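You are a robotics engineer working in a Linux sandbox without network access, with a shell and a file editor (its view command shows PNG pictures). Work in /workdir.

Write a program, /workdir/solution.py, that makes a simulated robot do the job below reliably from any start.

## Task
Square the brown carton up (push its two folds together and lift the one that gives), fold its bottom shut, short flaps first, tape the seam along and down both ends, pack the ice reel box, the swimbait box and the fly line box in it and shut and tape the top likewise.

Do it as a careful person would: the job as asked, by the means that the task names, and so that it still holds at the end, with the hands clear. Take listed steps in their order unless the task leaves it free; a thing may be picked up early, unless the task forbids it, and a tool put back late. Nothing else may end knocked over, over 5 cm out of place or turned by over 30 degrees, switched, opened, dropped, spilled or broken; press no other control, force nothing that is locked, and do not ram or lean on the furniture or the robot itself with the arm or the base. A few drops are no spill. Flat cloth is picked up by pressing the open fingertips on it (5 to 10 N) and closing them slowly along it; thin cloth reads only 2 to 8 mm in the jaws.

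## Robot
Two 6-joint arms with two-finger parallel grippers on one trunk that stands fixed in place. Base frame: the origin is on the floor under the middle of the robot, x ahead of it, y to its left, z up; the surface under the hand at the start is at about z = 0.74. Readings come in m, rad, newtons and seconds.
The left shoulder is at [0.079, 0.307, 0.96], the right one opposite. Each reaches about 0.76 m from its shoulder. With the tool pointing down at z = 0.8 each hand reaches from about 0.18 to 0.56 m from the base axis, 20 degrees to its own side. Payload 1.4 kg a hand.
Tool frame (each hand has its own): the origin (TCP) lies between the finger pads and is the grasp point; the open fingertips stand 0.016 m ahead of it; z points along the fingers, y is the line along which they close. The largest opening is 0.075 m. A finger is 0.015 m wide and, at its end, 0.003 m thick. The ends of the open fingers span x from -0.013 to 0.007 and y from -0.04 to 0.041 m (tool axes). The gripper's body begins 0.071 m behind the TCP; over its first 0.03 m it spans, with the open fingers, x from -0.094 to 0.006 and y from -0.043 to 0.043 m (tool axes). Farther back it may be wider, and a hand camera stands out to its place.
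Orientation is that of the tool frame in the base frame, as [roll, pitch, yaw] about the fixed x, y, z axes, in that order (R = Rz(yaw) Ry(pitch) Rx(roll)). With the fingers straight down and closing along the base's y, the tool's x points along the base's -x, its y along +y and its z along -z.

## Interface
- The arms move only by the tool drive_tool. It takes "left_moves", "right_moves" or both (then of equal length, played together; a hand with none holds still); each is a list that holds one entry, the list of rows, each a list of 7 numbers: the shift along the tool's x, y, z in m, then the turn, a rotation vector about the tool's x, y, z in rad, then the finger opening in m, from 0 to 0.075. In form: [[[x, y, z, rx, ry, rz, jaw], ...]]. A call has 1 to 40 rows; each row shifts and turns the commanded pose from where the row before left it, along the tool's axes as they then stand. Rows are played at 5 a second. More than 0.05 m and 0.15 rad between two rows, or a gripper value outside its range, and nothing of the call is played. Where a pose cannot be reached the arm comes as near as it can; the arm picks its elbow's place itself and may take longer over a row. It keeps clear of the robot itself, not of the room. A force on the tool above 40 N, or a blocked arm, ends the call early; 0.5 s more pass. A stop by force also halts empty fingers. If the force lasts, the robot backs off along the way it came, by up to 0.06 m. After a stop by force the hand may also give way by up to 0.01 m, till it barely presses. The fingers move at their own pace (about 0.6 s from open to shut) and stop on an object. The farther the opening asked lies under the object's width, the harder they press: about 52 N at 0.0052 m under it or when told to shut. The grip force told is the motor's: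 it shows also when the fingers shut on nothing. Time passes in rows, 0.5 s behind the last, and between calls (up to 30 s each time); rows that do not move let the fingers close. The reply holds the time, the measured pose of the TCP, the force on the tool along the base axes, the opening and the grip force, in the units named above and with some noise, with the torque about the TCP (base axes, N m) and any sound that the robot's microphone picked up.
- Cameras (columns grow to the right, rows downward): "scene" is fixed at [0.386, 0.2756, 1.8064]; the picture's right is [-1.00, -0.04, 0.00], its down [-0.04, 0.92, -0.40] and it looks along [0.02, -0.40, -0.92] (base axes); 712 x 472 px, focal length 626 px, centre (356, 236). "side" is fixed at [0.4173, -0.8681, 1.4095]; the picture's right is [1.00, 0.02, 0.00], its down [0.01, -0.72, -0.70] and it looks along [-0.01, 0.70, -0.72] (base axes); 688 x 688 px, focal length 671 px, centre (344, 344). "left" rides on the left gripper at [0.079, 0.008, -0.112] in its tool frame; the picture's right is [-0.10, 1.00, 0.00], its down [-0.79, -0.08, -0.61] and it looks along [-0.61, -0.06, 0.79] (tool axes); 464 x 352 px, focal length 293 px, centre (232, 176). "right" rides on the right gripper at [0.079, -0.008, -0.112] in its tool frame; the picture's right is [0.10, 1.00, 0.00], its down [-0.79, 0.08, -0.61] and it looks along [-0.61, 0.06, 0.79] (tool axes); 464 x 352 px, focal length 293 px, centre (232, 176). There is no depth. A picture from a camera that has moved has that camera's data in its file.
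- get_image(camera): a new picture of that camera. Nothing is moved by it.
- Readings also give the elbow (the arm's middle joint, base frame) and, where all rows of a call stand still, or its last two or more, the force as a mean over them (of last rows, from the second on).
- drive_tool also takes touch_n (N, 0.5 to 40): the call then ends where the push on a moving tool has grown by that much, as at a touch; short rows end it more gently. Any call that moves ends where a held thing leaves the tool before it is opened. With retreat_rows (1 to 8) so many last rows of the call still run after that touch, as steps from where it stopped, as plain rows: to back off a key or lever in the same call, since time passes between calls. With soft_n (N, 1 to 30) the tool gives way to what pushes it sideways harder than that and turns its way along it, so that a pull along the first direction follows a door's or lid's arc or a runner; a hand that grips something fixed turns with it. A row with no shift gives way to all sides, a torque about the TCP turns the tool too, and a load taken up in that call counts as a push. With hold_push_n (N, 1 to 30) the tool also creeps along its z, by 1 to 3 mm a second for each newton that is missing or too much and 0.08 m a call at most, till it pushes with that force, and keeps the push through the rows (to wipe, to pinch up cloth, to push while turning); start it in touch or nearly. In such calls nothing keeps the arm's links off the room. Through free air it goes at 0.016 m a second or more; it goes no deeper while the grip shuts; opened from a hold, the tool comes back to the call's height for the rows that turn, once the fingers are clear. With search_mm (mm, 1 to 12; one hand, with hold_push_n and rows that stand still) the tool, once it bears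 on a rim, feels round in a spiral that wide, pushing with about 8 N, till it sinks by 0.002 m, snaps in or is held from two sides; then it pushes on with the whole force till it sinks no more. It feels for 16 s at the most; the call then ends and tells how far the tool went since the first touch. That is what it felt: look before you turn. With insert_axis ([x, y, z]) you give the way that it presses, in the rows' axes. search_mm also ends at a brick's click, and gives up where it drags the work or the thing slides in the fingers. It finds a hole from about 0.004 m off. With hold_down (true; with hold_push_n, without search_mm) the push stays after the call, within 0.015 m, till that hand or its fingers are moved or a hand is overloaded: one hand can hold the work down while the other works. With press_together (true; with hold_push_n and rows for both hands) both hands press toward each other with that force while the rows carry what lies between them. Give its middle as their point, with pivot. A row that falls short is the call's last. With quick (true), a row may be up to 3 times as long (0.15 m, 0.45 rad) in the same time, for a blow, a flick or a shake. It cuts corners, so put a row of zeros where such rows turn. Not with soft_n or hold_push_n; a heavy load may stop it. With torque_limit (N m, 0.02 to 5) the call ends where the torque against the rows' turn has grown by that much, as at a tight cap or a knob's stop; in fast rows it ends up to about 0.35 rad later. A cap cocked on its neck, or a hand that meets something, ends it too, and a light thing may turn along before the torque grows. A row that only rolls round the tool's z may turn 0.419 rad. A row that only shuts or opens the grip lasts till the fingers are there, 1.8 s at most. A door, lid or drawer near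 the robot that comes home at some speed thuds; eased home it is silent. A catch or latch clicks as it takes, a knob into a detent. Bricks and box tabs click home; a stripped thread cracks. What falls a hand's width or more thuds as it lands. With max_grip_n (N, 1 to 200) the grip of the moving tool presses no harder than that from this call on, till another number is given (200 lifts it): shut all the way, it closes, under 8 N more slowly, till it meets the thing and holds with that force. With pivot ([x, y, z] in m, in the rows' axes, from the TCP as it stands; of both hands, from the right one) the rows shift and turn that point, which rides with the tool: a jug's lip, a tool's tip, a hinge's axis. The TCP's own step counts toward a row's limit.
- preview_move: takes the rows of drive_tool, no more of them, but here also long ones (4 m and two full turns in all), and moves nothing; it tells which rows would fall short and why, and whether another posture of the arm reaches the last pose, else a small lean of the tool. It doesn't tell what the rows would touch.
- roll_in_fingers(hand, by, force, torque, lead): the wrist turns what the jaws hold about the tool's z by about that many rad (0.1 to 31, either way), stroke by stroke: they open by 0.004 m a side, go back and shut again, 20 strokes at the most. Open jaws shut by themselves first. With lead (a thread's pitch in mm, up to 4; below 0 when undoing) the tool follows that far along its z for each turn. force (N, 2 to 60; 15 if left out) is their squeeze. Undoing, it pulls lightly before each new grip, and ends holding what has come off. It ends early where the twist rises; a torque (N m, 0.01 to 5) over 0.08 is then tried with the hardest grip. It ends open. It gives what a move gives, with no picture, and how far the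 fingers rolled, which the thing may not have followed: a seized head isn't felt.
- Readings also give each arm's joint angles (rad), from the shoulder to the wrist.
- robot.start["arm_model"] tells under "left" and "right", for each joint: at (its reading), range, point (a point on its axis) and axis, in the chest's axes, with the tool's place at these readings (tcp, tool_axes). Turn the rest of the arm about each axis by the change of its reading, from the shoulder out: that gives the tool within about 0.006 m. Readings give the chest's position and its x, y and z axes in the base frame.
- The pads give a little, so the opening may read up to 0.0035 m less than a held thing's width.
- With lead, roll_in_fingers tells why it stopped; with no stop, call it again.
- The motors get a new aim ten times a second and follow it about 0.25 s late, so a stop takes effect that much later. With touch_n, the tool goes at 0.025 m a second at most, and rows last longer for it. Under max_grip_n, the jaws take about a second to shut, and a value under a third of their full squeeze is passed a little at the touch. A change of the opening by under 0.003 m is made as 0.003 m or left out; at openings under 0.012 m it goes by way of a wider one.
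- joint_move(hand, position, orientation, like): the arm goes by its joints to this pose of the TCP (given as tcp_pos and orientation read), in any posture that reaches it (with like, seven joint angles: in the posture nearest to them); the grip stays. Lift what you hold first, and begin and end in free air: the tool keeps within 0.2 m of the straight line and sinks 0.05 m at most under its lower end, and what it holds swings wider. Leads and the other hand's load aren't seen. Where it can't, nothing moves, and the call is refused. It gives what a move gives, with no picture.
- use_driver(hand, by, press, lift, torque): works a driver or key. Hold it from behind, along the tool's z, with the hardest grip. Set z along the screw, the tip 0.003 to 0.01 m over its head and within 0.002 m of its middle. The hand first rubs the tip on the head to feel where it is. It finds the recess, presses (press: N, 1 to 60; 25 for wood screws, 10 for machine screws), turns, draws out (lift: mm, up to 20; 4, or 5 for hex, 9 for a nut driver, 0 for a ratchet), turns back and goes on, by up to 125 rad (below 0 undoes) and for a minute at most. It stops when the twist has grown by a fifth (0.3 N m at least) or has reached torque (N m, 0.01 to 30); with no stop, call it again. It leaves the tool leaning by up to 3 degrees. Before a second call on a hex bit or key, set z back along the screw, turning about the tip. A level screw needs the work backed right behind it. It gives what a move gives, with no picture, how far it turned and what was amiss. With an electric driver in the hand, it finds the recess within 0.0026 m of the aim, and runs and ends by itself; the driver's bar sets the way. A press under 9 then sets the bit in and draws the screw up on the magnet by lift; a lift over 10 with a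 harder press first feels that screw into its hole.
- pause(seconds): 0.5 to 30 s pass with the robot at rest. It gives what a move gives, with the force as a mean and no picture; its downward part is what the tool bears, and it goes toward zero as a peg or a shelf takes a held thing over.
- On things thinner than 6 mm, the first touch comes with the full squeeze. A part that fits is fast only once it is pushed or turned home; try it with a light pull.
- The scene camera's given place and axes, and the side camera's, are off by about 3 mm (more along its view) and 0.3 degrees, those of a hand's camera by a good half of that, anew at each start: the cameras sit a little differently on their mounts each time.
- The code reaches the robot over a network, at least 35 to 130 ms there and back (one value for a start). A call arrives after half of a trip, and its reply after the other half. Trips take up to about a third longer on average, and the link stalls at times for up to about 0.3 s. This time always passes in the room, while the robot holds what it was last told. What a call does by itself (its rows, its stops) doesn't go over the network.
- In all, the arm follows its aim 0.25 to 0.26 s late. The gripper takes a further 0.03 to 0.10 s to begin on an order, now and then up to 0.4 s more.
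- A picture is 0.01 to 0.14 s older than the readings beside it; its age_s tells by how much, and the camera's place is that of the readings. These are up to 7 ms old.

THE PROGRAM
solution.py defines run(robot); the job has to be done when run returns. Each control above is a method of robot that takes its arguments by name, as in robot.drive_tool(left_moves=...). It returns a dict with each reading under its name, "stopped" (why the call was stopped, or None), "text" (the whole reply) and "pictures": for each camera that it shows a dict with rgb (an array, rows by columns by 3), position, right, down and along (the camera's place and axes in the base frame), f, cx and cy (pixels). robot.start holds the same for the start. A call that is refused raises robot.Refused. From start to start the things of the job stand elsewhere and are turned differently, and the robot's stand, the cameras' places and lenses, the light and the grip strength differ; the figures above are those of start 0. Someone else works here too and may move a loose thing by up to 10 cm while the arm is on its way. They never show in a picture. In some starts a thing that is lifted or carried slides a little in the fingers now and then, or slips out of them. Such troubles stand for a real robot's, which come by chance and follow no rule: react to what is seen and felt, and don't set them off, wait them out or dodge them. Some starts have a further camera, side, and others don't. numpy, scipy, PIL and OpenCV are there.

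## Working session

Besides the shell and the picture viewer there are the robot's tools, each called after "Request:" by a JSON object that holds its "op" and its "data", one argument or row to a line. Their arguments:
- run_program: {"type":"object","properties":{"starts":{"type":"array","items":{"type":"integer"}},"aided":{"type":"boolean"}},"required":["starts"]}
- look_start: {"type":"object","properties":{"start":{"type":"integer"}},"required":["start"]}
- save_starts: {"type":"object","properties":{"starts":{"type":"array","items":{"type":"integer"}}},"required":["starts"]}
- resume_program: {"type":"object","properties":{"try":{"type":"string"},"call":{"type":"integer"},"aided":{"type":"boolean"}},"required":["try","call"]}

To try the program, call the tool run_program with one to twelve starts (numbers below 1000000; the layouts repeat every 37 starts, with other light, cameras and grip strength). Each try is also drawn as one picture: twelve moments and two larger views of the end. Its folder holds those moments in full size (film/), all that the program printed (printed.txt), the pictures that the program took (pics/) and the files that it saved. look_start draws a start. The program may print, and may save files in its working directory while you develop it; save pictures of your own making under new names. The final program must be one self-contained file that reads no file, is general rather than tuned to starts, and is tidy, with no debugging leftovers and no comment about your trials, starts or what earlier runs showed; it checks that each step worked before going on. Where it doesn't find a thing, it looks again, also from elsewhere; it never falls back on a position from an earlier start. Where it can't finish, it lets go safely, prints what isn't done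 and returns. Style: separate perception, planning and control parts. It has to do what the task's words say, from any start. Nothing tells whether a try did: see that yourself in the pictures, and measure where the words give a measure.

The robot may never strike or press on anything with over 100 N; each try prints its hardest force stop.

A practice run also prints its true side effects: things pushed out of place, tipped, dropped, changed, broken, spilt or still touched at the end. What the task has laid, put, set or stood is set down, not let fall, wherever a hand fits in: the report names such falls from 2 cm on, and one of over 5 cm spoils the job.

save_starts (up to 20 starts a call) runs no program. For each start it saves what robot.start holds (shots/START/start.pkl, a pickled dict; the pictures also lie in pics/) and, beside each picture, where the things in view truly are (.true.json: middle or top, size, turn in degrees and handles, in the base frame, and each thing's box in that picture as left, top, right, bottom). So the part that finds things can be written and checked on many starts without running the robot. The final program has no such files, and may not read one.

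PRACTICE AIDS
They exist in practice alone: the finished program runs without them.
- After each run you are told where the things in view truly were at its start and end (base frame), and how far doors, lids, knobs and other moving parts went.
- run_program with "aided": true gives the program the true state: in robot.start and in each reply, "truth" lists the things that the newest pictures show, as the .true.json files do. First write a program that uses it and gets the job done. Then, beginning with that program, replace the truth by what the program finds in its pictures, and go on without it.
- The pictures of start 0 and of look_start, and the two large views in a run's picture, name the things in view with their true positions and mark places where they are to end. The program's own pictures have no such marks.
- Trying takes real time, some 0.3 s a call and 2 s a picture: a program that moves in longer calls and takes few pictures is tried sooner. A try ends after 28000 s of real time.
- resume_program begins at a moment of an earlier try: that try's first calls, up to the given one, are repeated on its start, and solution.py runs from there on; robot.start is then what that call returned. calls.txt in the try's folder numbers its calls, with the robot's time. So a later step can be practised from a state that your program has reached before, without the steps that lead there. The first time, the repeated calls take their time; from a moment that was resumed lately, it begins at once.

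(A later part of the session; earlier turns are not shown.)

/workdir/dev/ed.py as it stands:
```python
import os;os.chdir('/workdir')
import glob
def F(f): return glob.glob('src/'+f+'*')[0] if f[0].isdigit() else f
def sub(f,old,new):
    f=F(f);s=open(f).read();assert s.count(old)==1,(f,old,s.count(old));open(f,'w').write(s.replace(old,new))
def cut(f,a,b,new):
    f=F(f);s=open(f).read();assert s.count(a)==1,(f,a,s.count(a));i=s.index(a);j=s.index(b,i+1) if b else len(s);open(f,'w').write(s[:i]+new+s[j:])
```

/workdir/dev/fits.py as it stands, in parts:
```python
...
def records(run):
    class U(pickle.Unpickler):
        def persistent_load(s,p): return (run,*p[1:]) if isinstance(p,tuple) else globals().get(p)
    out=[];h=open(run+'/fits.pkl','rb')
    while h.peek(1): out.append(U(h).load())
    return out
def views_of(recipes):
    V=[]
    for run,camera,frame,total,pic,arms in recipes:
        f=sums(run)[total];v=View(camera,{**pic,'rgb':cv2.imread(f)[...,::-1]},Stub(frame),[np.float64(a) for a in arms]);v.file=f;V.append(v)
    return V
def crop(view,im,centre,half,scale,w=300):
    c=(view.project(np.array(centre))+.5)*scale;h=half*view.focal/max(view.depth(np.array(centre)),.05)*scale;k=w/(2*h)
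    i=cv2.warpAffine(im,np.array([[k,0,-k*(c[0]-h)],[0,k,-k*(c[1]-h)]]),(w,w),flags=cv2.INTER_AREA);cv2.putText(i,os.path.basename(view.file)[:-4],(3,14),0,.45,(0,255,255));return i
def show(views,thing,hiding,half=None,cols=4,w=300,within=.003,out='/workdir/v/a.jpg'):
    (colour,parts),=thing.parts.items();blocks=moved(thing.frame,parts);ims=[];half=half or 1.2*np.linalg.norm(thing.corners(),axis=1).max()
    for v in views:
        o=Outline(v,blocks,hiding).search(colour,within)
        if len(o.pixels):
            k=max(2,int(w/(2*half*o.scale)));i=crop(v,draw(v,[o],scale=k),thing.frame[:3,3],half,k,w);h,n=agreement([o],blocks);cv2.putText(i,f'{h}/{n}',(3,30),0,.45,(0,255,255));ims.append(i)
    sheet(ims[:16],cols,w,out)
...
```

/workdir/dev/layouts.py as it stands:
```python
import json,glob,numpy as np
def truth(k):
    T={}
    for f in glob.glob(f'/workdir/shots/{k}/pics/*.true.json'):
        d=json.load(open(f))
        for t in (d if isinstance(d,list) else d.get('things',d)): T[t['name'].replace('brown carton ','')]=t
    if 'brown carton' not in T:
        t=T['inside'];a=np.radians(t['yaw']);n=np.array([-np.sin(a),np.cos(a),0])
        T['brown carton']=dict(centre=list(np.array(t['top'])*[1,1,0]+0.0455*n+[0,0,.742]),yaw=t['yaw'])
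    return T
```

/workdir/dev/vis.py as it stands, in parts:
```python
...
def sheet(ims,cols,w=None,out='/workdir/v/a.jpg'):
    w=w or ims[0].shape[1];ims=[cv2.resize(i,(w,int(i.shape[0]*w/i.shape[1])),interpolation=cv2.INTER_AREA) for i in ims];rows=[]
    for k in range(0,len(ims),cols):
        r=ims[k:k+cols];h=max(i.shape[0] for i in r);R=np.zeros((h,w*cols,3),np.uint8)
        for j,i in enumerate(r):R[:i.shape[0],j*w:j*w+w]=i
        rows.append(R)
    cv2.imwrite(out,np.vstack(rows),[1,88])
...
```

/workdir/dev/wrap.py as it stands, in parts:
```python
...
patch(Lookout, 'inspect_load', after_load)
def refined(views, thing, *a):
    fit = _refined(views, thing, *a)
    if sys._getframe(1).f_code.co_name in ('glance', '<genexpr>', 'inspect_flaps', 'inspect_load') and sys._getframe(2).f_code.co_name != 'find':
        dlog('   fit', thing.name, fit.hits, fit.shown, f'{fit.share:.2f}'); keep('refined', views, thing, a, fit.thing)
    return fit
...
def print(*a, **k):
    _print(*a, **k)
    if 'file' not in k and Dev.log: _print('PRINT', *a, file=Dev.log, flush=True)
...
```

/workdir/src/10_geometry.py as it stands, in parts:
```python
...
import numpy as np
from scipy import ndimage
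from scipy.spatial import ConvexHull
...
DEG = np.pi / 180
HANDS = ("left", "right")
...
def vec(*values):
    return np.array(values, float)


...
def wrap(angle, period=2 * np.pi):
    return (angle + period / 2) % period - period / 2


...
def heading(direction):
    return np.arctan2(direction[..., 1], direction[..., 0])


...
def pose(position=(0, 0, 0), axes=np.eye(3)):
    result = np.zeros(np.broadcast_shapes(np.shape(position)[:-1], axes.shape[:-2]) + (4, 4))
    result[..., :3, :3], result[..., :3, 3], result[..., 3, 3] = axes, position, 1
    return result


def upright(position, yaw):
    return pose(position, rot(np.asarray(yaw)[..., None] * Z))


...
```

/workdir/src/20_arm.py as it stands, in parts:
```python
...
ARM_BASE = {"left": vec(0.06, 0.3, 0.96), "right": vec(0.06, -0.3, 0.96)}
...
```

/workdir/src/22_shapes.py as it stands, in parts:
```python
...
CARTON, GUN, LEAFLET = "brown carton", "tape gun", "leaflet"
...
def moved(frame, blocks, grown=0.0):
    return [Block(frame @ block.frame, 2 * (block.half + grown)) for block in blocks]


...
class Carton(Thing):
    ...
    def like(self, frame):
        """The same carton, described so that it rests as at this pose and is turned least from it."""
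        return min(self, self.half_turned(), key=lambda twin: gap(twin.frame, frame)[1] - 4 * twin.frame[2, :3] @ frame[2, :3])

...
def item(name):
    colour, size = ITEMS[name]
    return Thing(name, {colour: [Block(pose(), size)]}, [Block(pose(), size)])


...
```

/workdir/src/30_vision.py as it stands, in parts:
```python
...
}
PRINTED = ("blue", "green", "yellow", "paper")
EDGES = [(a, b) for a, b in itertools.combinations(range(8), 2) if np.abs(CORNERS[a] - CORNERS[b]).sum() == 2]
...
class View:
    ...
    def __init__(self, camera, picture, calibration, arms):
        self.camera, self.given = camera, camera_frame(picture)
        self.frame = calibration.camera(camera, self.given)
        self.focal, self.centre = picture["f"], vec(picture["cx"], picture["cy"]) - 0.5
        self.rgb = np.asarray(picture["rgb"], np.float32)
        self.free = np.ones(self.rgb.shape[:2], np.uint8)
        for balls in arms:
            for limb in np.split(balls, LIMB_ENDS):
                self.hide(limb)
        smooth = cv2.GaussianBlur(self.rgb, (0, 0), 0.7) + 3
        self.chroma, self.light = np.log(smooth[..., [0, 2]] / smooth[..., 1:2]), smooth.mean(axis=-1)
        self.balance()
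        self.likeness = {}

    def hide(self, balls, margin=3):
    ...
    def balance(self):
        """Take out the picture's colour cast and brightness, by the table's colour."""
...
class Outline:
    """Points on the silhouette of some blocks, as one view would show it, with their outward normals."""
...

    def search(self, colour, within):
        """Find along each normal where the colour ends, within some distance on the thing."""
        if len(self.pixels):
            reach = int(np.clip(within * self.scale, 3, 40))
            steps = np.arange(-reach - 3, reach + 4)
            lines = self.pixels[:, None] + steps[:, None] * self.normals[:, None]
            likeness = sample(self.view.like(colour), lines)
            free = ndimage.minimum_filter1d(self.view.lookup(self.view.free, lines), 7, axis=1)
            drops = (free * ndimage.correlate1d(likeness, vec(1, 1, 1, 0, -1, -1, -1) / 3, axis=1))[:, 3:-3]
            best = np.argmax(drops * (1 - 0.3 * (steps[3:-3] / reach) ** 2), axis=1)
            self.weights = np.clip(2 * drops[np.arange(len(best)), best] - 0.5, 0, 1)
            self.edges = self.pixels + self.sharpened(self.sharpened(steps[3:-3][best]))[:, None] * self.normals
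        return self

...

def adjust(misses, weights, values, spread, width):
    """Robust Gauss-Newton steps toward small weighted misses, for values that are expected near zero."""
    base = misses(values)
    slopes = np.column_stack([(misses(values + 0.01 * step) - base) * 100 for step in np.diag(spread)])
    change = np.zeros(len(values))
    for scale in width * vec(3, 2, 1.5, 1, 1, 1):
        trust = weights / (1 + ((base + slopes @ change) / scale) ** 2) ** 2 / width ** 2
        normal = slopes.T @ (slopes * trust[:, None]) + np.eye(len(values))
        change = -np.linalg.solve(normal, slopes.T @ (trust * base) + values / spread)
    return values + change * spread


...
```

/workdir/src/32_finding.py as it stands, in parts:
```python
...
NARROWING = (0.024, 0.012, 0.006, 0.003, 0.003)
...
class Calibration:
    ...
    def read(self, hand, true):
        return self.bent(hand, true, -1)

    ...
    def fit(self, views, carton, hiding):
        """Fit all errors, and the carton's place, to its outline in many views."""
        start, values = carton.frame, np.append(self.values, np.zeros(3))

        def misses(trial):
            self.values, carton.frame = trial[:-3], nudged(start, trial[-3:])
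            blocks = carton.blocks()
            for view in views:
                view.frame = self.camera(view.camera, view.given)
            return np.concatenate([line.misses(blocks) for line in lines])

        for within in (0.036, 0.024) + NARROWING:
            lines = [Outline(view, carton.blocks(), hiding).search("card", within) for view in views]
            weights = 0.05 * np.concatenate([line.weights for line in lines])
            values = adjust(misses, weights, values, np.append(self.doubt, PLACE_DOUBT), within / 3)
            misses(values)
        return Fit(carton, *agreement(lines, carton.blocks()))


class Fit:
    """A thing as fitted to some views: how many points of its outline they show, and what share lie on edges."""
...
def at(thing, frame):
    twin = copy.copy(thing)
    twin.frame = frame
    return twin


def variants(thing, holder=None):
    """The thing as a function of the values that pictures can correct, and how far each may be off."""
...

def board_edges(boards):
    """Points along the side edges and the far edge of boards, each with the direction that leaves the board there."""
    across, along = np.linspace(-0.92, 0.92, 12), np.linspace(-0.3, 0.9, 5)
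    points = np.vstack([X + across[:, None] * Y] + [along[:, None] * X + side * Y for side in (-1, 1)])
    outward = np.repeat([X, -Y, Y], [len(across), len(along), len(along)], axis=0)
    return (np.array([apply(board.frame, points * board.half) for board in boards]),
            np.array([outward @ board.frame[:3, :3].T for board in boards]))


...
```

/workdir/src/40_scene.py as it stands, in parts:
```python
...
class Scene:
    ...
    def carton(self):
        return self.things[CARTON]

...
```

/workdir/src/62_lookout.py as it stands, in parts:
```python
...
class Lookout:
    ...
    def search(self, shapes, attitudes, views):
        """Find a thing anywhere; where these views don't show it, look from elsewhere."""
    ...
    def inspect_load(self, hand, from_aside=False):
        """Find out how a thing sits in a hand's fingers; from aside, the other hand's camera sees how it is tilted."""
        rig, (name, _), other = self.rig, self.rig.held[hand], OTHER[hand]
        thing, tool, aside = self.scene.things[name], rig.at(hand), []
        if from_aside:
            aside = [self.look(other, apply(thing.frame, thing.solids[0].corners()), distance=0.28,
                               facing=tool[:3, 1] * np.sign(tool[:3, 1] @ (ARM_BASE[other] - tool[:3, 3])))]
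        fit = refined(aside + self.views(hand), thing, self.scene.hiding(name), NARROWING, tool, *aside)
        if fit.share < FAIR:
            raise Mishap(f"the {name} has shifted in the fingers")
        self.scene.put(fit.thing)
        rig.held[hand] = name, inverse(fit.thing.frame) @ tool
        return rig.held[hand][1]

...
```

```bash
cd /workdir && sed -n '/===== 9/,$p' runs/077_start0/log.txt | grep -v "   fit" | sed -n '18,45p' | sed -E 's/ +/ /g' | cut -c1-260; echo; sed -n '/===== 10/,$p' runs/077_start1/log.txt | grep -v "   fit" | sed -n '10,32p' | sed -E 's/ +/ /g' | cut -c1-260
```

```text
[405 711s] fingers left 56.6mm 12.9N
[406 712s] take:2470 | l[0.631 0.121 0.787] e[-4. 1. -5.] 0.9d F[-2. -0. -2.] g57 held[5. 6. 2.] w88 b 90 90 90 90 t 0 1 1 1 @0.326,-0.046,0.792 y126 t90
[407 715s] set_down:2482>travel | l[0.476 0.31 0.79 ] e[-5. 2. -3.] 1.4d F[ 1. -1. -2.] g57 held[11. 4. -1.] 
[408 716s] set_down:2483 | l[0.482 0.307 0.771] e[ 1. -1. 5.] 0.5d F[-0. 1. 4.] g57 held[ 9. 4. -3.] w88 b 90 90 90 90 t 0 1 1 1 @0.326,-0.046,0.792 y126 t90
[409 718s] fingers left 74.5mm 0.1N
[410 719s] set_down:2487 | l[0.48 0.308 0.823] e[-1. -0. 0.] 0.3d F[-1. 0. -1.] g74 w88 b 90 90 90 90 t 0 1 1 1 @0.326,-0.046,0.792 y126 t90
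[413 719s] find ice reel box 32 62 0.52 3
[413 719s] LOC ice reel box (0.489,0.302,0.760,-47) ['sc', 'si', 'le'] err[ 2.2 -6. 0. ] -2.4d tilt0 
[414 721s] approach:2448>travel | l[0.467 0.327 0.829] e[0. 1. 3.] 0.5d F[-1. 0. 1.] g74 
[417 721s] LOC ice reel box (0.488,0.304,0.760,-45) ['sc', 'si', 'le'] err[ 0.6 -3.7 0. ] -0.4d tilt0 
[418 723s] take:2464 | l[0.465 0.327 0.775] e[ 0. -0. 3.] 0.5d F[-1. -0. 0.] g74 w88 b 90 90 90 90 t 0 1 1 1 @0.326,-0.046,0.792 y126 t90
[419 726s] fingers left 55.8mm 10.9N
[420 727s] take:2470 | l[0.463 0.327 0.796] e[-2. -0. -1.] 0.4d F[-0. -0. -3.] g56 held[4. 2. 2.] w88 b 90 90 90 90 t 0 1 1 1 @0.326,-0.046,0.792 y126 t90
[421 730s] approach:2448>travel | r[ 0.268 -0.442 1.119] e[ 1. -0. -1.] 0.7d F[ 0. -0. -0.] g30 
[422 734s] approach:2448>travel | l[0.376 0.035 0.972] e[-3. -1. -1.] 0.2d F[-1. 1. -2.] g56 held[ 4. -0. 4.] 
[425 734s] LOC brown carton (0.387,0.003,0.795,-54) ['sc', 'si', 'le'] err[-0.8 3.2 3. ] -0.0d lean0.6 up[ 0. -0. 2. 4.] w88 b 90 90 90 90 t 0 1 1 1 @0.326,-0.046,0.792 y126 t90
[428 734s] LOAD ice reel box [-0.032 -0. 0.013] [ 0.329 -0. -0.944] err[1.4 0.6 1.7] 
[429 739s] put_in:2791 | l[0.385 0.057 0.797] e[-6. 11. 11.] 3.7d F[-5. -4. 32.] g56 P14:rtf-9 held[-2. 3. -4.] w88 b 90 90 90 90 t 0 -0 1 -3 @0.326,-0.044,0.794 y126 t90
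[430 742s] MOVED ice reel box [0.408, 0.034, 0.788] 126.0 -> [0.394, 0.055, 0.767] 126.0 5
[430 742s] ! ["left hand out of reach, approached as far as the arm can: row 1 (row 1: the arm can't take that pose from this posture; short by 0.0 m and 0.14 rad)"]
PRINT trying again: left hand out of reach, approached as far as the arm can: row 1 (row 1: the arm can't take that pose from this posture; short by 0.0 m and 0.14 rad)
[431 744s] MOVED ice reel box [0.394, 0.055, 0.767] 126.0 -> [0.4, 0.046, 0.767] 127.0 5
[431 744s] withdraw:2208 | l[0.369 0.054 0.87 ] e[ 18. -23. -19.] 0.2d F[ 0. 0. -0.] g64 w88 b 90 90 90 90 t 0 1 1 -2 @0.342,-0.052,0.792 y130 t90
[432 747s] MOVED ice reel box [0.4, 0.046, 0.767] 127.0 -> [0.388, 0.338, 0.767] 156.0 5
[432 747s] MOVED swimbait box [0.444, 0.226, 0.755] -35.0 -> [0.575, 0.663, 0.025] -119.0 79
[432 747s] MOVED fly line box [0.313, 0.256, 0.757] -95.0 -> [0.264, 0.308, 0.757] -110.0 0
[432 747s] ! ['heard: thud']
[432 747s] clear_hands:2430>travel | l[0.283 0.416 0.94 ] e[ 16. -25. -20.] 0.5d F[ 0. 1. -0.] g64 

[405 720s] LOC fly line box (0.505,0.304,0.757,150) ['sc', 'si'] err[-6.3 5.9 0.5] +0.6d tilt0 
[405 720s] LOC swimbait box (0.418,0.249,0.755,160) ['sc', 'si'] err[-4.4 4.1 0. ] -0.6d tilt0 
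[406 724s] approach:2448>travel | l[0.486 0.315 0.822] e[-0. -0. 1.] 0.1d F[-2. -1. -0.] g75 
[409 724s] LOC fly line box (0.504,0.304,0.757,150) ['sc', 'si', 'le'] err[-6.9 6.3 0.5] +0.6d tilt0 
[410 726s] take:2464 | l[0.487 0.315 0.769] e[ 2. -0. 3.] 0.2d F[ 0. -0. -0.] g75 w87 b 90 90 90 90? t 1 2 0 1 @0.334,-0.001,0.792 y128 t90
[411 729s] fingers left 51.2mm 12.3N
[412 730s] take:2470 | l[0.486 0.314 0.789] e[ 0. -1. -2.] 0.4d F[ 1. -0. -2.] g51 held[-6. -0. 5.] w87 b 90 90 90 90? t 1 2 0 1 @0.334,-0.001,0.792 y128 t90
[413 734s] approach:2448>travel | l[0.364 0.06 0.966] e[-1. 0. -0.] 0.3d F[-2. 0. -3.] g51 held[-2. 1. 6.] 
[416 734s] find brown carton 256 373 0.69 3
[416 734s] LOC brown carton (0.390,0.051,0.795,-52) ['sc', 'si', 'le'] err[-2.6 2.3 2.9] +0.2d lean2.1 up[-0. 0. 4. 2.] w87 b 90 90 90 90 t 1 2 0 1 @0.334,-0.001,0.792 y128 t90
[419 734s] LOAD fly line box [0.022 0. 0.014] [-0.356 0. -0.935] err[ 3.9 1.1 -0.9] 
[420 742s] ! ['stopped in row 19 (left hand): the force on the tool passed its limit at 44 N (the readings are from after the stop); the commanded pose is now the measured one']
PRINT trying again: stopped in row 19 (left hand): the force on the tool passed its limit at 44 N (the readings are from after the stop); the commanded pose is now the measured one
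[421 744s] withdraw:2208 | l[0.33 0.09 0.888] e[ 5. -5. -2.] 2.9d F[ 0. -0. -0.] g51 held[-4. 1. 1.] w87 b 90 90 90 90 t 1 -5 0 1 @0.334,-0.001,0.792 y128 t90
[422 747s] MOVED ice reel box [0.421, 0.066, 0.767] 128.0 -> [0.501, 0.121, 0.787] 155.0 83
[422 747s] MOVED swimbait box [0.422, 0.245, 0.755] 161.0 -> [0.423, 0.252, 0.755] 163.0 0
[422 747s] set_down:2482>travel | l[0.497 0.298 0.797] e[ 13. -18. 1.] 5.4d F[-1. -2. 6.] g51 H10:btf-7 P10:ftf+2 f14:rtf-2 P6:rtf-13 held[-7. -3. 1.] 
[423 749s] MOVED ice reel box [0.501, 0.121, 0.787] 155.0 -> [0.505, 0.121, 0.79] 153.0 86
[423 749s] MOVED swimbait box [0.423, 0.252, 0.755] 163.0 -> [0.427, 0.253, 0.765] 162.0 9
[423 749s] set_down:2483 | l[0.509 0.295 0.781] e[ 24. -20. 12.] 8.0d F[-3. 1. 21.] g53 f1:btf-4 H11:btf-15 P10:ftf-0 f14:rtf+0 P6:rtf-12 L0:rtf-2 held[-10. -1. -7.] w87 b 90 90 90 90 t 1 -7 1 -12 @0.528,0.127,0.914 y154 t171
[424 750s] MOVED fly line box [0.534, 0.28, 0.781] 148.0 -> [0.545, 0.306, 0.766] 157.0 90
[424 750s] fingers left 74.7mm 0.1N
[425 752s] MOVED ice reel box [0.507, 0.119, 0.789] 154.0 -> [0.5, 0.118, 0.778] 160.0 71
```

```bash
cd /workdir && cat src/20_arm.py src/25_clearance.py src/40_scene.py
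```

```text
# ----------------------------------------------------------------------------------------------
# The arm's kinematics
# ----------------------------------------------------------------------------------------------

ARM_BASE = {"left": vec(0.06, 0.3, 0.96), "right": vec(0.06, -0.3, 0.96)}
SHOULDER_OFFSET, UPPER_ARM, FOREARM, FOREARM_BEND, WRIST_LINK = 0.02, 0.264, 0.2522, 0.2403, 0.074
WRIST_IN_TOOL = vec(-0.044, 0, -0.1663)
TIP = vec(-0.003, 0, 0.016)
JOINT_LOW = vec(-2.58, -1.535, 0.30, -1.535, -1.535, -2.059)
JOINT_HIGH = vec(2.58, 2.059, 3.054, 1.535, 1.535, 2.059)
SERVO_GIVE = 1 / vec(320, 400, 300, 15, 15, 15)
LINK_GIVE = vec(1.5, 1.7, 0.7, 8, 8, 8) / 1000
LINK_MASSES = vec(1.0, 1.0, 0.35, 0.35, 0.6)


def arm_posture(hand, tool):
    """Joint angles (yaw, shoulder, elbow, wrist pitch, wrist yaw, roll) and the arm's corner points."""
    centre = apply(tool, WRIST_IN_TOOL)
    yaw = heading(centre - ARM_BASE[hand])
    out = swung(X, Y, yaw)
    along = tool[..., :3, 2]
    pitch = np.arctan2(dot(along, out), along[..., 2]) % (2 * np.pi)
    link, axis = swung(Z, out, pitch), swung(Z, out, pitch - np.pi / 2)
    wrist_yaw = np.arctan2(dot(cross(link, along), axis), dot(link, along))
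    roll = np.arctan2(dot(tool[..., :3, 1], axis), -dot(tool[..., :3, 0], axis))
    shoulder = ARM_BASE[hand] + SHOULDER_OFFSET * out
    wrist = centre - WRIST_LINK * link
    span = wrist - shoulder
    cosine = (dot(span, span) - UPPER_ARM ** 2 - FOREARM ** 2) / (2 * UPPER_ARM * FOREARM)
    bend = np.arccos(np.clip(cosine, -1, 1))
    lift = np.arctan2(dot(span, out), span[..., 2]) - np.arctan2(FOREARM * np.sin(bend),
                                                                 UPPER_ARM + FOREARM * np.cos(bend))
    elbow = shoulder + UPPER_ARM * swung(Z, out, lift)
    bend = bend + FOREARM_BEND
    joints = [yaw, lift, bend - 2 * np.maximum(cosine - 1, 0), pitch - lift - bend, wrist_yaw, roll]
    return np.stack(joints, axis=-1), (shoulder, elbow, wrist, centre)


def reach_margin(hand, tool):
    """How far the nearest joint is from its end; below zero where the pose is out of reach."""
    joints = arm_posture(hand, tool)[0]
    return np.minimum(joints - JOINT_LOW, JOINT_HIGH - joints).min(axis=-1)


def arm_forward(hand, joints):
    """Tool pose for these joint angles, with a point on each joint's axis and the axes."""
    yaw, lift, bend, wrist_pitch, wrist_yaw, roll = np.moveaxis(joints, -1, 0)
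    out = swung(X, Y, yaw)
    across = cross(Z, out)
    pitch = lift + bend + wrist_pitch
    link, axis = swung(Z, out, pitch), swung(Z, out, pitch - np.pi / 2)
    shoulder = ARM_BASE[hand] + SHOULDER_OFFSET * out
    elbow = shoulder + UPPER_ARM * swung(Z, out, lift)
    wrist = elbow + FOREARM * swung(Z, out, lift + bend - FOREARM_BEND)
    centre = wrist + WRIST_LINK * link
    along = swung(link, cross(axis, link), wrist_yaw)
    axes = tool_axes(along, swung(-axis, cross(axis, along), roll))
    points = np.stack([shoulder - SHOULDER_OFFSET * out, shoulder, elbow, wrist, centre, centre], axis=-2)
    turns = np.stack([Z + 0 * out, across, across, across, axis, along], axis=-2)
    return placed(WRIST_IN_TOOL, axes, centre), points, turns


def joint_torques(hand, tool, force, point=TIP):
    _, points, turns = arm_forward(hand, arm_posture(hand, tool)[0])
    return dot(cross(turns, apply(tool, point)[..., None, :] - points), np.asarray(force)[..., None, :])


def bent(hand, tool, change):
    """The tool's pose after small changes of the joint angles."""
    return arm_forward(hand, arm_posture(hand, tool)[0] + change)[0]


def pressing(hand, tool, force, point=TIP):
    """The pose to command so that the soft arm holds the tool here while its point pushes with a force."""
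    return bent(hand, tool, joint_torques(hand, tool, force, point) * (SERVO_GIVE + LINK_GIVE))


def sag(hand, tool):
    """How far the arm's own weight bends each joint, unseen by the motors."""
    _, points, turns = arm_forward(hand, arm_posture(hand, tool)[0])
    shoulder, elbow, wrist, centre = np.moveaxis(points, -2, 0)[1:5]
    middles = [(shoulder + elbow) / 2, (elbow + wrist) / 2, 0.3 * wrist + 0.7 * centre, centre,
               apply(tool, (-0.044, 0, -0.09))]
    torques = sum(-9.81 * mass * cross(turns, middle[..., None, :] - points)[..., 2] * (np.arange(6) < link + 2)
                  for link, (mass, middle) in enumerate(zip(LINK_MASSES, middles)))
    return torques * LINK_GIVE


# ----------------------------------------------------------------------------------------------
# The robot's shape and its clearance. Arms are sets of balls, obstacles are blocks
# ----------------------------------------------------------------------------------------------

OPEN = 0.075
FINGER_BALLS = np.array(
    [(x, 0.002, 0.012, 0.004) for x in (-0.009, 0.001)]
    + [(x, 0.003, -0.002, 0.005) for x in (-0.018, -0.008, 0.001)]
    + [(x, 0.005, -0.02, 0.007) for x in (-0.031, -0.016, -0.001)]
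    + [(x, 0.008, -0.04, 0.009) for x in (-0.05, -0.027, -0.004)]
    + [(x, 0.011, -0.064, 0.012) for x in (-0.09, -0.062, -0.034, -0.006)])
PALM_BALLS = np.array(
    [(x, y, -0.083, 0.016) for x in (-0.082, -0.044, -0.008) for y in (-0.03, 0, 0.03)]
    + [(-0.044, 0, -0.11, 0.031), (-0.044, 0, -0.14, 0.031), (-0.085, 0, -0.11, 0.018)]
    + [(x, 0, -0.123, 0.009) for x in (0, 0.02, 0.04, 0.06)] + [(0.085, 0, -0.123, 0.018)])
LINK_RADII = vec(0.036, 0.036, 0.045, 0.04, 0.04, 0.04, 0.04, 0.05, 0.04, 0.04, 0.04, 0.05)
LIMB_ENDS = (15, 30, 39, 42, 47, 49, 55, 59)
FINGERS, PALM, LINKS, UPPER_LINK = slice(0, 30), slice(30, 47), slice(47, 59), slice(55, 59)
TABLE_BLOCK = Block(pose((0.6, 0, TABLE - 0.25)), (1.0, 2.4, 0.5))
TRUNK = [Block(pose((0, 0, 0.83)), (0.32, 0.88, 0.07)), Block(pose((-0.02, 0, 1.3)), (0.09, 0.09, 1.0))]
PLINTHS = [Block(pose(base - 0.06 * Z), (0.09, 0.09, 0.1)) for base in ARM_BASE.values()]


def with_radii(points, radii):
    return np.concatenate([points, np.broadcast_to(radii[:, None], points.shape[:-1] + (1,))], axis=-1)


def moved_balls(frame, balls):
    return with_radii(apply(frame, balls[:, :3]), balls[:, 3])


def arm_balls(hand, tool, opening, load=None):
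    """Fingers, palm, links and, last, what the hand carries."""
    finger = FINGER_BALLS + (0, opening / 2, 0, 0)
    joints, (shoulder, elbow, wrist, centre) = arm_posture(hand, tool)
    motor = centre + 0.035 * swung(Z, swung(X, Y, joints[..., 0]), joints[..., 1:4].sum(axis=-1) - np.pi / 2)
    links = [centre, motor] + [wrist + share * (elbow - wrist) for share in np.linspace(0, 1, 6)]
    links += [elbow + share * (shoulder - elbow) for share in (0.25, 0.5, 0.75, 1)]
    balls = [moved_balls(tool, np.vstack([finger, finger * (1, -1, 1, 1), PALM_BALLS])),
             with_radii(np.stack(links, axis=-2), LINK_RADII)]
    return np.concatenate(balls + ([] if load is None else [moved_balls(tool, load)]), axis=-2)


def clearance(balls, blocks):
    gaps = [(block.distance(balls[..., :3]) - balls[..., 3]).min(axis=-1) for block in blocks]
    return np.min(gaps, axis=0) if gaps else np.ones(balls.shape[:-2])


def spacing(first, second):
    """Smallest gap between two sets of balls."""
    a, b = first[..., :3], second[..., :3]
    squares = dot(a, a)[..., None] + dot(b, b)[..., None, :] - 2 * a @ np.swapaxes(b, -1, -2)
    return (np.sqrt(np.abs(squares)) - first[..., 3, None] - second[..., None, :, 3]).min(axis=(-1, -2))


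def own_room(balls):
    """How far an arm and its load stay from the robot's body and from the arm's own upper part."""
    outer = np.delete(balls, np.arange(LINKS.start, LINKS.stop), axis=-2)
    return np.min([clearance(balls, TRUNK) - 0.004, clearance(outer, PLINTHS) - 0.015,
                   spacing(outer, balls[..., UPPER_LINK, :]) - 0.02], axis=0)


def joint_line(start, end, step=0.04):
    count = int(np.ceil(np.abs((end - start) * (1, 1, 1, 0.6, 0.5, 0.4)).max() / step)) + 1
    return np.linspace(start, end, count + 1)[1:]


def shortened(hand, line, is_open, random, rounds=150):
    """A way by the joints with its detours cut, a few joints at a time."""
    def length(joints):
        tools = arm_forward(hand, joints)[0]
        distance, angle = gap(tools[:-1], tools[1:])
        return np.sum(distance * (1 + 10 * np.maximum(tools[1:, 2, 3] - 1.05, 0)) + 0.1 * angle)

    for _ in range(rounds):
        first, last = np.sort(random.choice(len(line), 2, replace=False))
        part = line[first:last + 1]
        trial = part + random.choice([0, 0.4, 1], 6) * (np.linspace(part[0], part[-1], len(part)) - part)
        if length(trial) < length(part) - 0.002 and is_open(trial):
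            line[first:last + 1] = trial
    return line


def free_path(hand, start, goal, room, wanted=0.025, attempts=1500):
    """Tool poses along a way by the joints that keeps room(tools) over the wanted clearance, or None.

    Close to either end the way may be as tight as that end is.
    """
    ends = [np.clip(arm_posture(hand, tool)[0], JOINT_LOW + 0.02, JOINT_HIGH - 0.02) for tool in (start, goal)]
    tight = [(tool, room(tool) - 0.002) for tool in (start, goal)]

    def is_open(line):
        tools = arm_forward(hand, line)[0]
        need = np.min([least + 0.3 * np.maximum(gap(tools, end)[0] - 0.01, 0) for end, least in tight], axis=0)
        ahead = dot(apply(tools, WRIST_IN_TOOL) - ARM_BASE[hand], swung(X, Y, line[:, 0]))
        return ahead.min() > 0.08 and np.all(room(tools) >= np.minimum(need, wanted))

    if is_open(joint_line(*ends)):
        return [*arm_forward(hand, joint_line(*ends))[0], goal]
    random, trees = np.random.default_rng(0), [[[end]] for end in ends]
    for attempt in range(attempts):
        grown, other = trees[attempt % 2], trees[1 - attempt % 2]
        branch = grown[random.integers(len(grown))]
        step = random.normal(size=6) * (0.5, 0.5, 0.5, 1, 1, 1) - (0, 0.3, 0.2, 0, 0, 0)
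        joints = np.clip(branch[-1] + step * random.choice([0.1, 0.3, 0.6]), JOINT_LOW + 0.1, JOINT_HIGH - 0.1)
        if is_open(joint_line(branch[-1], joints)):
            grown.append(branch + [joints])
            for twig in sorted(other, key=lambda b: np.linalg.norm(b[-1] - joints))[:2]:
                if is_open(joint_line(joints, twig[-1])):
                    way = (grown[-1] + twig[::-1])[::1 - 2 * (attempt % 2)]
                    line = np.vstack([way[0], *map(joint_line, way, way[1:])])
                    return [*arm_forward(hand, shortened(hand, line, is_open, random)[1:])[0], goal]
    return None


# ----------------------------------------------------------------------------------------------
# Planning: the scene, and the rating of moves. A worth is the least margin of any joint, in rad,
# or the least clearance, with a centimetre counted as a quarter of a radian
# ----------------------------------------------------------------------------------------------

AMPLE, PER_METRE, LEAST = 0.4, 25, 0.04


class Mishap(Exception):
    """A step has gone wrong; it may be tried again."""


class Stuck(Exception):
    """A step cannot be done."""


class Scene:
    """What is known of the table and of the things on it."""

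    def __init__(self):
        self.things, self.table = {}, None

    @property
    def carton(self):
        return self.things[CARTON]

    def put(self, thing):
        self.things[thing.name] = thing

    def having(self, *things):
        """A copy of the scene in which these things are otherwise."""
        twin = copy.copy(self)
        twin.things = {**self.things, **{thing.name: thing for thing in things}}
        return twin

    def without(self, *names):
        twin = copy.copy(self)
        twin.things = {name: thing for name, thing in self.things.items() if name not in names}
        return twin

    def blocks(self, *but):
        """The things as obstacles, a carton as its hull."""
        groups = [[thing.hull()] if name == CARTON else thing.blocks(0.008 * (name == LEAFLET))
                  for name, thing in self.things.items() if name not in but]
        return sum(groups, [])

    def hiding(self, name):
        """What may hide a thing from a camera."""
        return TRUNK + PLINTHS + [block for other, thing in self.things.items() if other != name
                                  for block in thing.blocks()]

    def inland(self, points):
        """How far points lie within the table's edges."""
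        return -(points[..., :2] @ self.table[:, :2].T + self.table[:, 2]).max(axis=-1)


def attitudes(tilts, step=20):
    """Tool orientations with the fingers leaning by these angles from straight down, every way round."""
    tilt, azimuth, roll = grid(np.array(tilts) * DEG, *[np.arange(0, 360, step) * DEG] * 2)
    along, level = swung(-Z, swung(X, Y, azimuth), tilt), swung(Y, -X, azimuth)
    return tool_axes(along, swung(level, cross(along, level), roll))[(tilt > 0) | (azimuth == 0)]


def worth(hand, tools, opening, blocks, load=None, slack=0.0, score=None):
    """The worth of each candidate; tools are stacked by moment, then by candidate. Slack adds to the clearance."""
    tools = np.asarray(tools)
    reach = reach_margin(hand, tools).min(axis=0)
    score = np.minimum(reach - 0.6 * np.maximum(reach - AMPLE / 2, 0), AMPLE if score is None else score)
    for moment in tools:
        keep = np.flatnonzero(score > 0)
        for part in np.array_split(keep, len(keep) // 500 + 1) if len(keep) else ():
            balls = arm_balls(hand, moment[part], opening, load)
            room = np.minimum(clearance(balls, blocks) + slack, own_room(balls) / 2)
            score[part] = np.minimum(score[part], PER_METRE * room)
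    return score


def best(score, what):
    index = np.unravel_index(np.argmax(score), np.shape(score))
    if np.asarray(score)[index] < LEAST:
        raise Mishap("the arms find no way to " + what)
    return index if len(index) > 1 else index[0]


def some(places, what):
    if not len(places):
        raise Mishap("there is no place " + what)
    return places


def best_plan(planner, choices, worth_of):
    """The best plan that a planner makes for any of these choices."""
    plans, failure = [], None
    for choice in choices:
        try:
            plans.append(planner(choice))
        except Mishap as mishap:
            failure = mishap
    if not plans:
        raise failure
    return max(plans, key=worth_of)


def planned_worth(planner, *arguments):
    """The worth of what a planner makes of its task; zero where it finds no way."""
    try:
        return planner(*arguments)[0]
    except Mishap:
        return 0


def apart(first, second):
    """The worth of the gap between the two arms."""
    return 5 * (spacing(first[..., 1::2, :], second[..., 1::2, :]) - 0.025)


def best_pair(tools, scores, openings, what, count=40):
    """For each hand the index of its candidate, so that both are good and the arms stay apart."""
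    picks, balls = {}, {}
    for hand in HANDS:
        order = np.argsort(-scores[hand])[:max(np.sum(scores[hand] > scores[hand].max() / 2), 1)]
        picks[hand] = order[np.unique(np.int32(np.linspace(0, 1, count) ** 2 * (len(order) - 1)))]
        balls[hand] = arm_balls(hand, np.asarray(tools[hand])[:, picks[hand]], openings[hand])
    gaps = np.min([apart(left[:, None], right) for left, right in zip(*balls.values())], axis=0)
    left, right = (scores[hand][picks[hand]] for hand in HANDS)
    score = np.minimum(np.minimum.outer(left, right), gaps) + 0.02 * np.add.outer(left, right)
    return {hand: picks[hand][index] for hand, index in zip(HANDS, best(score, what))}, score.max()


class Stroke:
    """Tool poses in turn, each with the force that a point of the tool is to push with there."""

    def __init__(self, hand, tools, forces=(0, 0, 0), points=TIP, worth=0.0):
        self.hand, self.tools, self.worth = hand, np.asarray(tools), worth
        self.forces, self.points = (np.broadcast_to(values, (len(tools), 3)) for values in (forces, points))

    def moved(self, shift):
        return Stroke(self.hand, shift @ self.tools, self.forces @ shift[:3, :3].T, self.points, self.worth)

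    def aims(self):
        return [pressing(self.hand, *moment) for moment in zip(self.tools, self.forces, self.points)]
```

```bash
cd /workdir && grep -E "^\[(5[89]|6[0-6]) " runs/077_start2/log.txt | sed -E 's/ +/ /g' | cut -c1-200; cat dev/vis.py | head -40; python3 - <<'E'
import sys
sys.argv=['x']
exec(open('/workdir/dev/fits.py').read().split("if __name__")[0])
R=records('runs/077_start2')
r=[r for r in R if r[0]==61 and 'fly' in r[4].name]
print([(x[1]) for x in r])
V=views_of(r[0][3]); t=r[0][2]['fly line box']
th=at(item('fly line box'),upright(vec(*t['centre']),t['yaw']*DEG))
ims=[]
for v in V:
    ims.append(crop(v,np.uint8(v.rgb[...,::-1]).copy(),th.frame[:3,3],.09,1))
for v in V:
    ims.append(crop(v,np.uint8(255*np.dstack([v.like('yellow'),v.like('yellow'),np.maximum(v.like('yellow'),1-v.free)])),th.frame[:3,3],.09,1))
sheet(ims,3,300,'/workdir/v/a.jpg')
E
```

```text
[58 108s] approach:2448>travel | l[0.56 0.112 0.82 ] e[ 3. 3. -0.] 0.3d F[-2. 2. 0.] g75 
[61 108s] fit fly line box 34 121 0.28
[61 108s] find fly line box 38 122 0.31 3
[61 108s] find fly line box 39 107 0.36 3
[61 108s] FOUND fly line box (0.535,0.093,0.766,47) err[-26.7 -21.9 9. ] +0.2d tilt0 
[61 108s] LOC fly line box (0.535,0.093,0.766,-133) ['sc', 'si', 'le'] err[-26.7 -21.9 9. ] +0.2d tilt0 
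[62 111s] withdraw:2208 | l[0.514 0.119 0.892] e[-1. -2. -5.] 0.2d F[ 2. -1. 0.] g75 w2 b 0 -0 0 0 t 0 -0? 0 0 @0.327,-0.194,0.742 y-59 t0
[63 114s] clear_hands:2430>travel | l[0.262 0.436 0.961] e[-4. -5. 1.] 1.2d F[1. 1. 0.] g75 
[64 115s] clear_hands:2430>travel | l[0.266 0.442 0.96 ] e[-0. 0. 0.] 0.2d F[ 1. -1. -0.] g75 
[66 115s] fit brown carton 283 321 0.88
[66 115s] LOC brown carton (0.369,-0.255,0.746,-59) ['sc', 'si'] err[ 3.3 2.9 -0.2] +0.5d lean-88.0 up[0. 0. 0. 0.] (stale) w2 b 0 -0 0 0 t 0? -0? 0? 0? @0.327,-0.194,0.742 y-59 t0
[66 115s] fit tape gun 53 65 0.82
[66 115s] LOC tape gun (0.367,-0.544,0.769,11) ['sc', 'si'] err[2.9 2.3 0. ] +1.2d tilt0 
[66 115s] fit ice reel box 33 67 0.49
[66 115s] find ice reel box 25 65 0.38 2
[66 115s] LOC ice reel box (0.394,0.224,0.760,125) ['sc', 'si'] err[0.9 1.4 0. ] -0.0d tilt0 
[66 115s] fit fly line box 22 70 0.31
[66 115s] find fly line box 29 71 0.41 2
[66 115s] LOC fly line box (0.567,0.112,0.766,-128) ['sc', 'si'] err[ 4.6 -2.6 9. ] +4.9d tilt0 
[66 115s] fit swimbait box 52 66 0.79
[66 115s] LOC swimbait box (0.221,0.114,0.755,114) ['sc', 'si'] err[3. 1.7 0. ] -1.1d tilt0 
import time,sys,json,glob,pickle,os;sys.path[:0]=['/workdir','/workdir/dev']
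exec(''.join(open(f).read() for f in sorted(glob.glob('/workdir/src/[1-3]*.py'))))
np.set_printoptions(precision=3,suppress=True,linewidth=200)
from layouts import truth
def load(f):
    p=json.load(open(f[:-4]+'.json'));p['rgb']=cv2.imread(f)[...,::-1];return p
def draw(view,outlines=(),blocks=(),scale=1,mask=True):
    im=view.rgb[...,::-1].copy()
    if mask:im[view.free==0]*=.5
    im=cv2.resize(im.astype(np.uint8),None,fx=scale,fy=scale,interpolation=cv2.INTER_CUBIC);P=lambda p:tuple(int(v) for v in np.clip((p+.5)*scale*8-4,-1e5,1e5))
    for b in blocks:
        c=view.project(b.corners())
        for i,j in EDGES:cv2.line(im,P(c[i]),P(c[j]),(255,0,255),1,cv2.LINE_AA,3)
    for o in outlines:
        for p,e,w in zip(o.pixels,o.edges,o.weights):
            cv2.circle(im,P(p),8,(255,0,255),-1,cv2.LINE_AA,3)
            if w>.1:cv2.circle(im,P(e),8,(0,255,0),-1,cv2.LINE_AA,3)
    return im
def sheet(ims,cols,w=None,out='/workdir/v/a.jpg'):
    w=w or ims[0].shape[1];ims=[cv2.resize(i,(w,int(i.shape[0]*w/i.shape[1])),interpolation=cv2.INTER_AREA) for i in ims];rows=[]
    for k in range(0,len(ims),cols):
        r=ims[k:k+cols];h=max(i.shape[0] for i in r);R=np.zeros((h,w*cols,3),np.uint8)
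        for j,i in enumerate(r):R[:i.shape[0],j*w:j*w+w]=i
        rows.append(R)
    cv2.imwrite(out,np.vstack(rows),[1,88])
def true_place(T):
    c=T['brown carton'];return upright(vec(*c['centre'][:2],TABLE),c['yaw']*DEG)
['refined', 'find', 'find']
```

View /workdir/v/a.jpg

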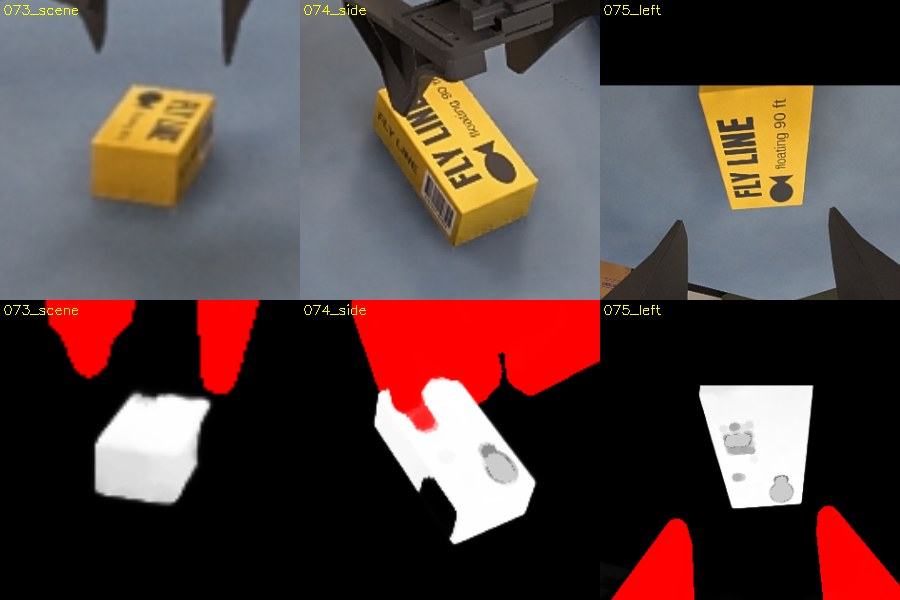

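```bash
cd /workdir && cp -r src /tmp/src_077 && cat > /tmp/e.py <<'E'
exec(open('/workdir/dev/ed.py').read())
sub('30','''        self.balance()
        self.likeness = {}
''','''        self.balance()
        self.likeness, self.doubt = {}, HAND_VIEW_DOUBT if camera in HANDS else FIXED_VIEW_DOUBT
''')
sub('30','''PRINTED = (''','''HAND_VIEW_DOUBT, FIXED_VIEW_DOUBT = 0.0018, 0.003
PRINTED = (''')
sub('30','''    def search(self, colour, within):
        """Find along each normal where the colour ends, within some distance on the thing."""
        if len(self.pixels):
''','''    def search(self, colour, within, drift=(0, 0)):
        """Find along each normal where the colour ends, within some distance of the outline as shifted by a drift."""
        self.pixels = self.pixels + np.multiply(drift, self.scale)
        if len(self.pixels):
''')
cut('30','def adjust(',None,'''def adjust(misses, weights, values, spread, width, linear=None):
    """Robust Gauss-Newton steps toward small weighted misses, for values that are expected near zero.

    The last values may act on the misses through a matrix instead.
    """
    base = misses(values)
    linear = np.zeros((len(base), 0)) if linear is None else linear
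    count = len(values) - linear.shape[1]
    slopes = np.column_stack([(misses(values + 0.01 * step) - base) * 100 for step in np.diag(spread)[:count]]
                             + [linear * spread[count:]])
    base, change = base + linear @ values[count:], np.zeros(len(values))
    for scale in width * vec(3, 2, 1.5, 1, 1, 1):
        trust = weights / (1 + ((base + slopes @ change) / scale) ** 2) ** 2 / width ** 2
        normal = slopes.T @ (slopes * trust[:, None]) + np.eye(len(values))
        change = -np.linalg.solve(normal, slopes.T @ (trust * base) + values / spread)
    return values + change * spread


def agreement(outlines, misses, within=0.002):
    """How many points of the outlines lie on edges in the pictures, and how many there are."""
    hits = (np.concatenate([line.weights for line in outlines]) > 0.3) & (np.abs(misses) < within)
    return hits.sum(), len(hits)


''')
sub('32','''            misses(values)
        return Fit(carton, *agreement(lines, carton.blocks()))''','''            left_over = misses(values)
        return Fit(carton, *agreement(lines, left_over))''')
cut('32','def refined(','def board_edges','''def refined(views, thing, hiding, narrowing=NARROWING, holder=None):
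    """Fit a thing to the views from nearby: on the table, or in the fingers of a tool at the holder's pose.

    No camera is known exactly, so each view may drift a little across its line of sight.
    """
    shape, own_spread = variants(thing, holder)
    count, spread = len(own_spread), np.append(own_spread, np.repeat([view.doubt for view in views], 2))
    values = np.zeros(len(spread))
    (colour, _), = thing.parts.items()

    def seen(trial):
        variant = shape(trial[:count])
        return moved(variant.frame, variant.parts[colour])

    def misses(trial):
        blocks = seen(trial)
        return np.concatenate([line.misses(blocks) for line in lines])

    for within in narrowing:
        blocks, screens = seen(values), moved(shape(values[:count]).frame, thing.screens)
        lines = [Outline(view, blocks, hiding + screens).search(colour, within, drift)
                 for view, drift in zip(views, values[count:].reshape(-1, 2))]
        drifts = block_diag(*[line.normals for line in lines])
        values = adjust(misses, 0.15 * np.concatenate([line.weights for line in lines]), values, spread, within / 3, drifts)
    return Fit(shape(values[:count]), *agreement(lines, misses(values) + drifts @ values[count:]))


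''')
sub('62','''facing=tool[:3, 1] * np.sign(tool[:3, 1] @ (ARM_BASE[other] - tool[:3, 3])))]
''','''facing=tool[:3, 1] * np.sign(tool[:3, 1] @ (ARM_BASE[other] - tool[:3, 3])))]
            aside[0].doubt = 0.02
''')
sub('62','NARROWING, tool, *aside)','NARROWING, tool)')
E
python3 /tmp/e.py; head -22 src/10_geometry.py; sed -i 's/^from scipy import ndimage/from scipy import ndimage\nfrom scipy.linalg import block_diag/' src/10_geometry.py
sed -i 's/h,n=agreement(\[o\],blocks)/h,n=agreement([o],o.misses(blocks))/' dev/fits.py
cat > dev/refit.py <<'E'
"""refit.py RUN.. : redo recorded fits with the present code; errors against the truth, old and new"""
import sys
A=sys.argv[1:];sys.argv=['x']
exec(open('/workdir/dev/fits.py').read().split("if __name__")[0])
def err(th,T):
    t=T[th.name]
    if th.name==CARTON:
        e=min((th.blocks()[k].frame[:3,3]-t['centre'] for k in (6,9)),key=np.linalg.norm)
        a=wrap(heading(th.frame[:3,0])-heading(np.array(T['front bottom flap']['axis'])),np.pi)
    else: e=th.frame[:3,3]-t['centre'];a=wrap(heading(th.frame[:3,0])-t['yaw']*DEG,np.pi)
    return 1000*np.linalg.norm(e[:2]),abs(a)/DEG
for run in A:
    S={}
    for n,(call,kind,T,rec,thing,a,old) in enumerate(records(run)):
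        if kind!='refined' or thing.name not in T or (thing.name==CARTON and n%3): continue
        V=views_of(rec)
        if len(a)>3: V[0].doubt=.02;a=a[:3]
        f=refined(V,thing,*a);eo,en=err(old,T),err(f.thing,T)
        if eo[0]>20 or f.shown<25: continue
        S.setdefault(thing.name[:5]+('H' if len(a)>2 else ''),[]).append((*eo,*en,f.share))
    print(run)
    for k,v in S.items():
        v=np.array(v);print('  ',k,len(v),'old',v[:,:2].mean(0).round(1),v[:,:2].max(0).round(1),'new',v[:,2:4].mean(0).round(1),v[:,2:4].max(0).round(1),'share',np.percentile(v[:,4],[0,10,50]).round(2))
E
(python3 dev/refit.py runs/077_start{0,2,3} > /tmp/a.txt &  python3 dev/refit.py runs/077_start{1,5} > /tmp/b.txt; wait); cat /tmp/a.txt /tmp/b.txt
```

```text
import contextlib
import copy
import functools
import itertools

import cv2
import numpy as np
from scipy import ndimage
from scipy.spatial import ConvexHull
from scipy.spatial.transform import Rotation

# ----------------------------------------------------------------------------------------------
# Geometry: poses are 4 x 4 matrices in the base frame (or stacks of them), lengths in m, angles in rad
# ----------------------------------------------------------------------------------------------

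X, Y, Z = np.eye(3)
DEG = np.pi / 180
HANDS = ("left", "right")
SIDE = {"left": 1.0, "right": -1.0}
OTHER = {"left": "right", "right": "left"}


runs/077_start0
   tape  6 old [5.3 0.9] [9.9 1.8] new [3.9 0.9] [5.1 1.7] share [0.72 0.76 0.8 ]
   ice r 4 old [3.9 1.9] [6.4 3.8] new [2.9 1.1] [4.  3.1] share [0.49 0.54 0.71]
   fly l 3 old [4.1 0.8] [5.3 1.2] new [3.4 0.6] [5.4 0.8] share [0.84 0.86 0.94]
   swimb 3 old [1.7 0.4] [2.2 1.2] new [1.6 0.4] [2.1 0.9] share [0.8  0.82 0.89]
   brown 18 old [2.2 0.4] [5.1 1.8] new [2.  0.2] [3.7 0.3] share [0.41 0.7  0.85]
   tape H 1 old [ 1.7 14.5] [ 1.7 14.5] new [1.8 5.3] [1.8 5.3] share [0.78 0.78 0.78]
   ice rH 1 old [1.6 0.5] [1.6 0.5] new [3.  0.1] [3.  0.1] share [0.68 0.68 0.68]
runs/077_start2
   ice r 6 old [3.  0.1] [6.  0.3] new [3.  0.3] [4.1 0.5] share [0.52 0.52 0.54]
   fly l 7 old [5.1 2.2] [5.5 5.1] new [5.2 2. ] [6.7 4.4] share [0.38 0.39 0.42]
   tape  4 old [3.7 1.2] [3.7 1.2] new [3.3 1. ] [3.3 1. ] share [0.83 0.83 0.83]
   swimb 4 old [3.4 1.1] [3.4 1.1] new [2.6 0.4] [2.6 0.5] share [0.8 0.8 0.8]
runs/077_start3
   brown 14 old [5.4 0.9] [6.9 2.4] new [5.  0.5] [7.2 1.3] share [0.54 0.58 0.7 ]
   tape  4 old [4.8 0.9] [4.9 1. ] new [4.7 0.9] [4.8 1. ] share [0.76 0.76 0.77]
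   ice r 4 old [5.8 0.7] [5.9 0.8] new [5.  0.2] [5.1 0.4] share [0.49 0.5  0.53]
   fly l 4 old [4.8 0.5] [4.8 0.6] new [4.5 0. ] [4.6 0.1] share [0.84 0.84 0.84]
   swimb 4 old [4.5 1.2] [4.7 1.4] new [4.9 0.6] [4.9 0.6] share [0.79 0.8  0.81]
runs/077_start1
   swimb 3 old [5.6 0.5] [6.2 0.6] new [6.  0.5] [7.  0.7] share [0.91 0.92 0.92]
   fly l 11 old [6.5 1.5] [12.3  4.2] new [6.2 1. ] [11.7  4.3] share [0.35 0.59 0.81]
   ice r 3 old [5.3 0.2] [5.7 0.4] new [5.6 0.1] [5.7 0.3] share [0.68 0.69 0.73]
   brown 17 old [5.5 0.6] [7.5 2.3] new [5.2 0.3] [8.1 1.2] share [0.63 0.75 0.83]
   tape  9 old [3.5 0.9] [5.  1.1] new [3.9 0.8] [5.1 1. ] share [0.84 0.85 0.91]
   tape H 1 old [4.5 9.4] [4.5 9.4] new [4.4 6.2] [4.4 6.2] share [0.76 0.76 0.76]
   ice rH 1 old [4.8 0.6] [4.8 0.6] new [4.2 0.3] [4.2 0.3] share [0.75 0.75 0.75]
   fly lH 1 old [4.1 0.7] [4.1 0.7] new [3.7 0.7] [3.7 0.7] share [0.96 0.96 0.96]
runs/077_start5
   brown 23 old [5.5 0.4] [8.1 1.3] new [5.  0.2] [7.  0.6] share [0.57 0.7  0.83]
   tape  6 old [9.3 1.8] [13.1  4.4] new [8.5 1.4] [10.3  3.1] share [0.81 0.84 0.93]
   tape H 1 old [4.6 4.6] [4.6 4.6] new [4.9 1.1] [4.9 1.1] share [0.64 0.64 0.64]
   ice r 1 old [6.2 0. ] [6.2 0. ] new [6.3 0.1] [6.3 0.1] share [0.84 0.84 0.84]
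   ice rH 1 old [9.1 0.2] [9.1 0.2] new [8.5 0.3] [8.5 0.3] share [0.75 0.75 0.75]
   fly l 3 old [3.8 0.6] [4.7 1.2] new [4.1 0.3] [4.5 0.6] share [0.9  0.9  0.91]
   swimb 1 old [5.4 0.6] [5.4 0.6] new [5.1 0.6] [5.1 0.6] share [0.85 0.85 0.85]
   fly lH 1 old [6.6 0.7] [6.6 0.7] new [6.6 0.6] [6.6 0.6] share [0.98 0.98 0.98]
```

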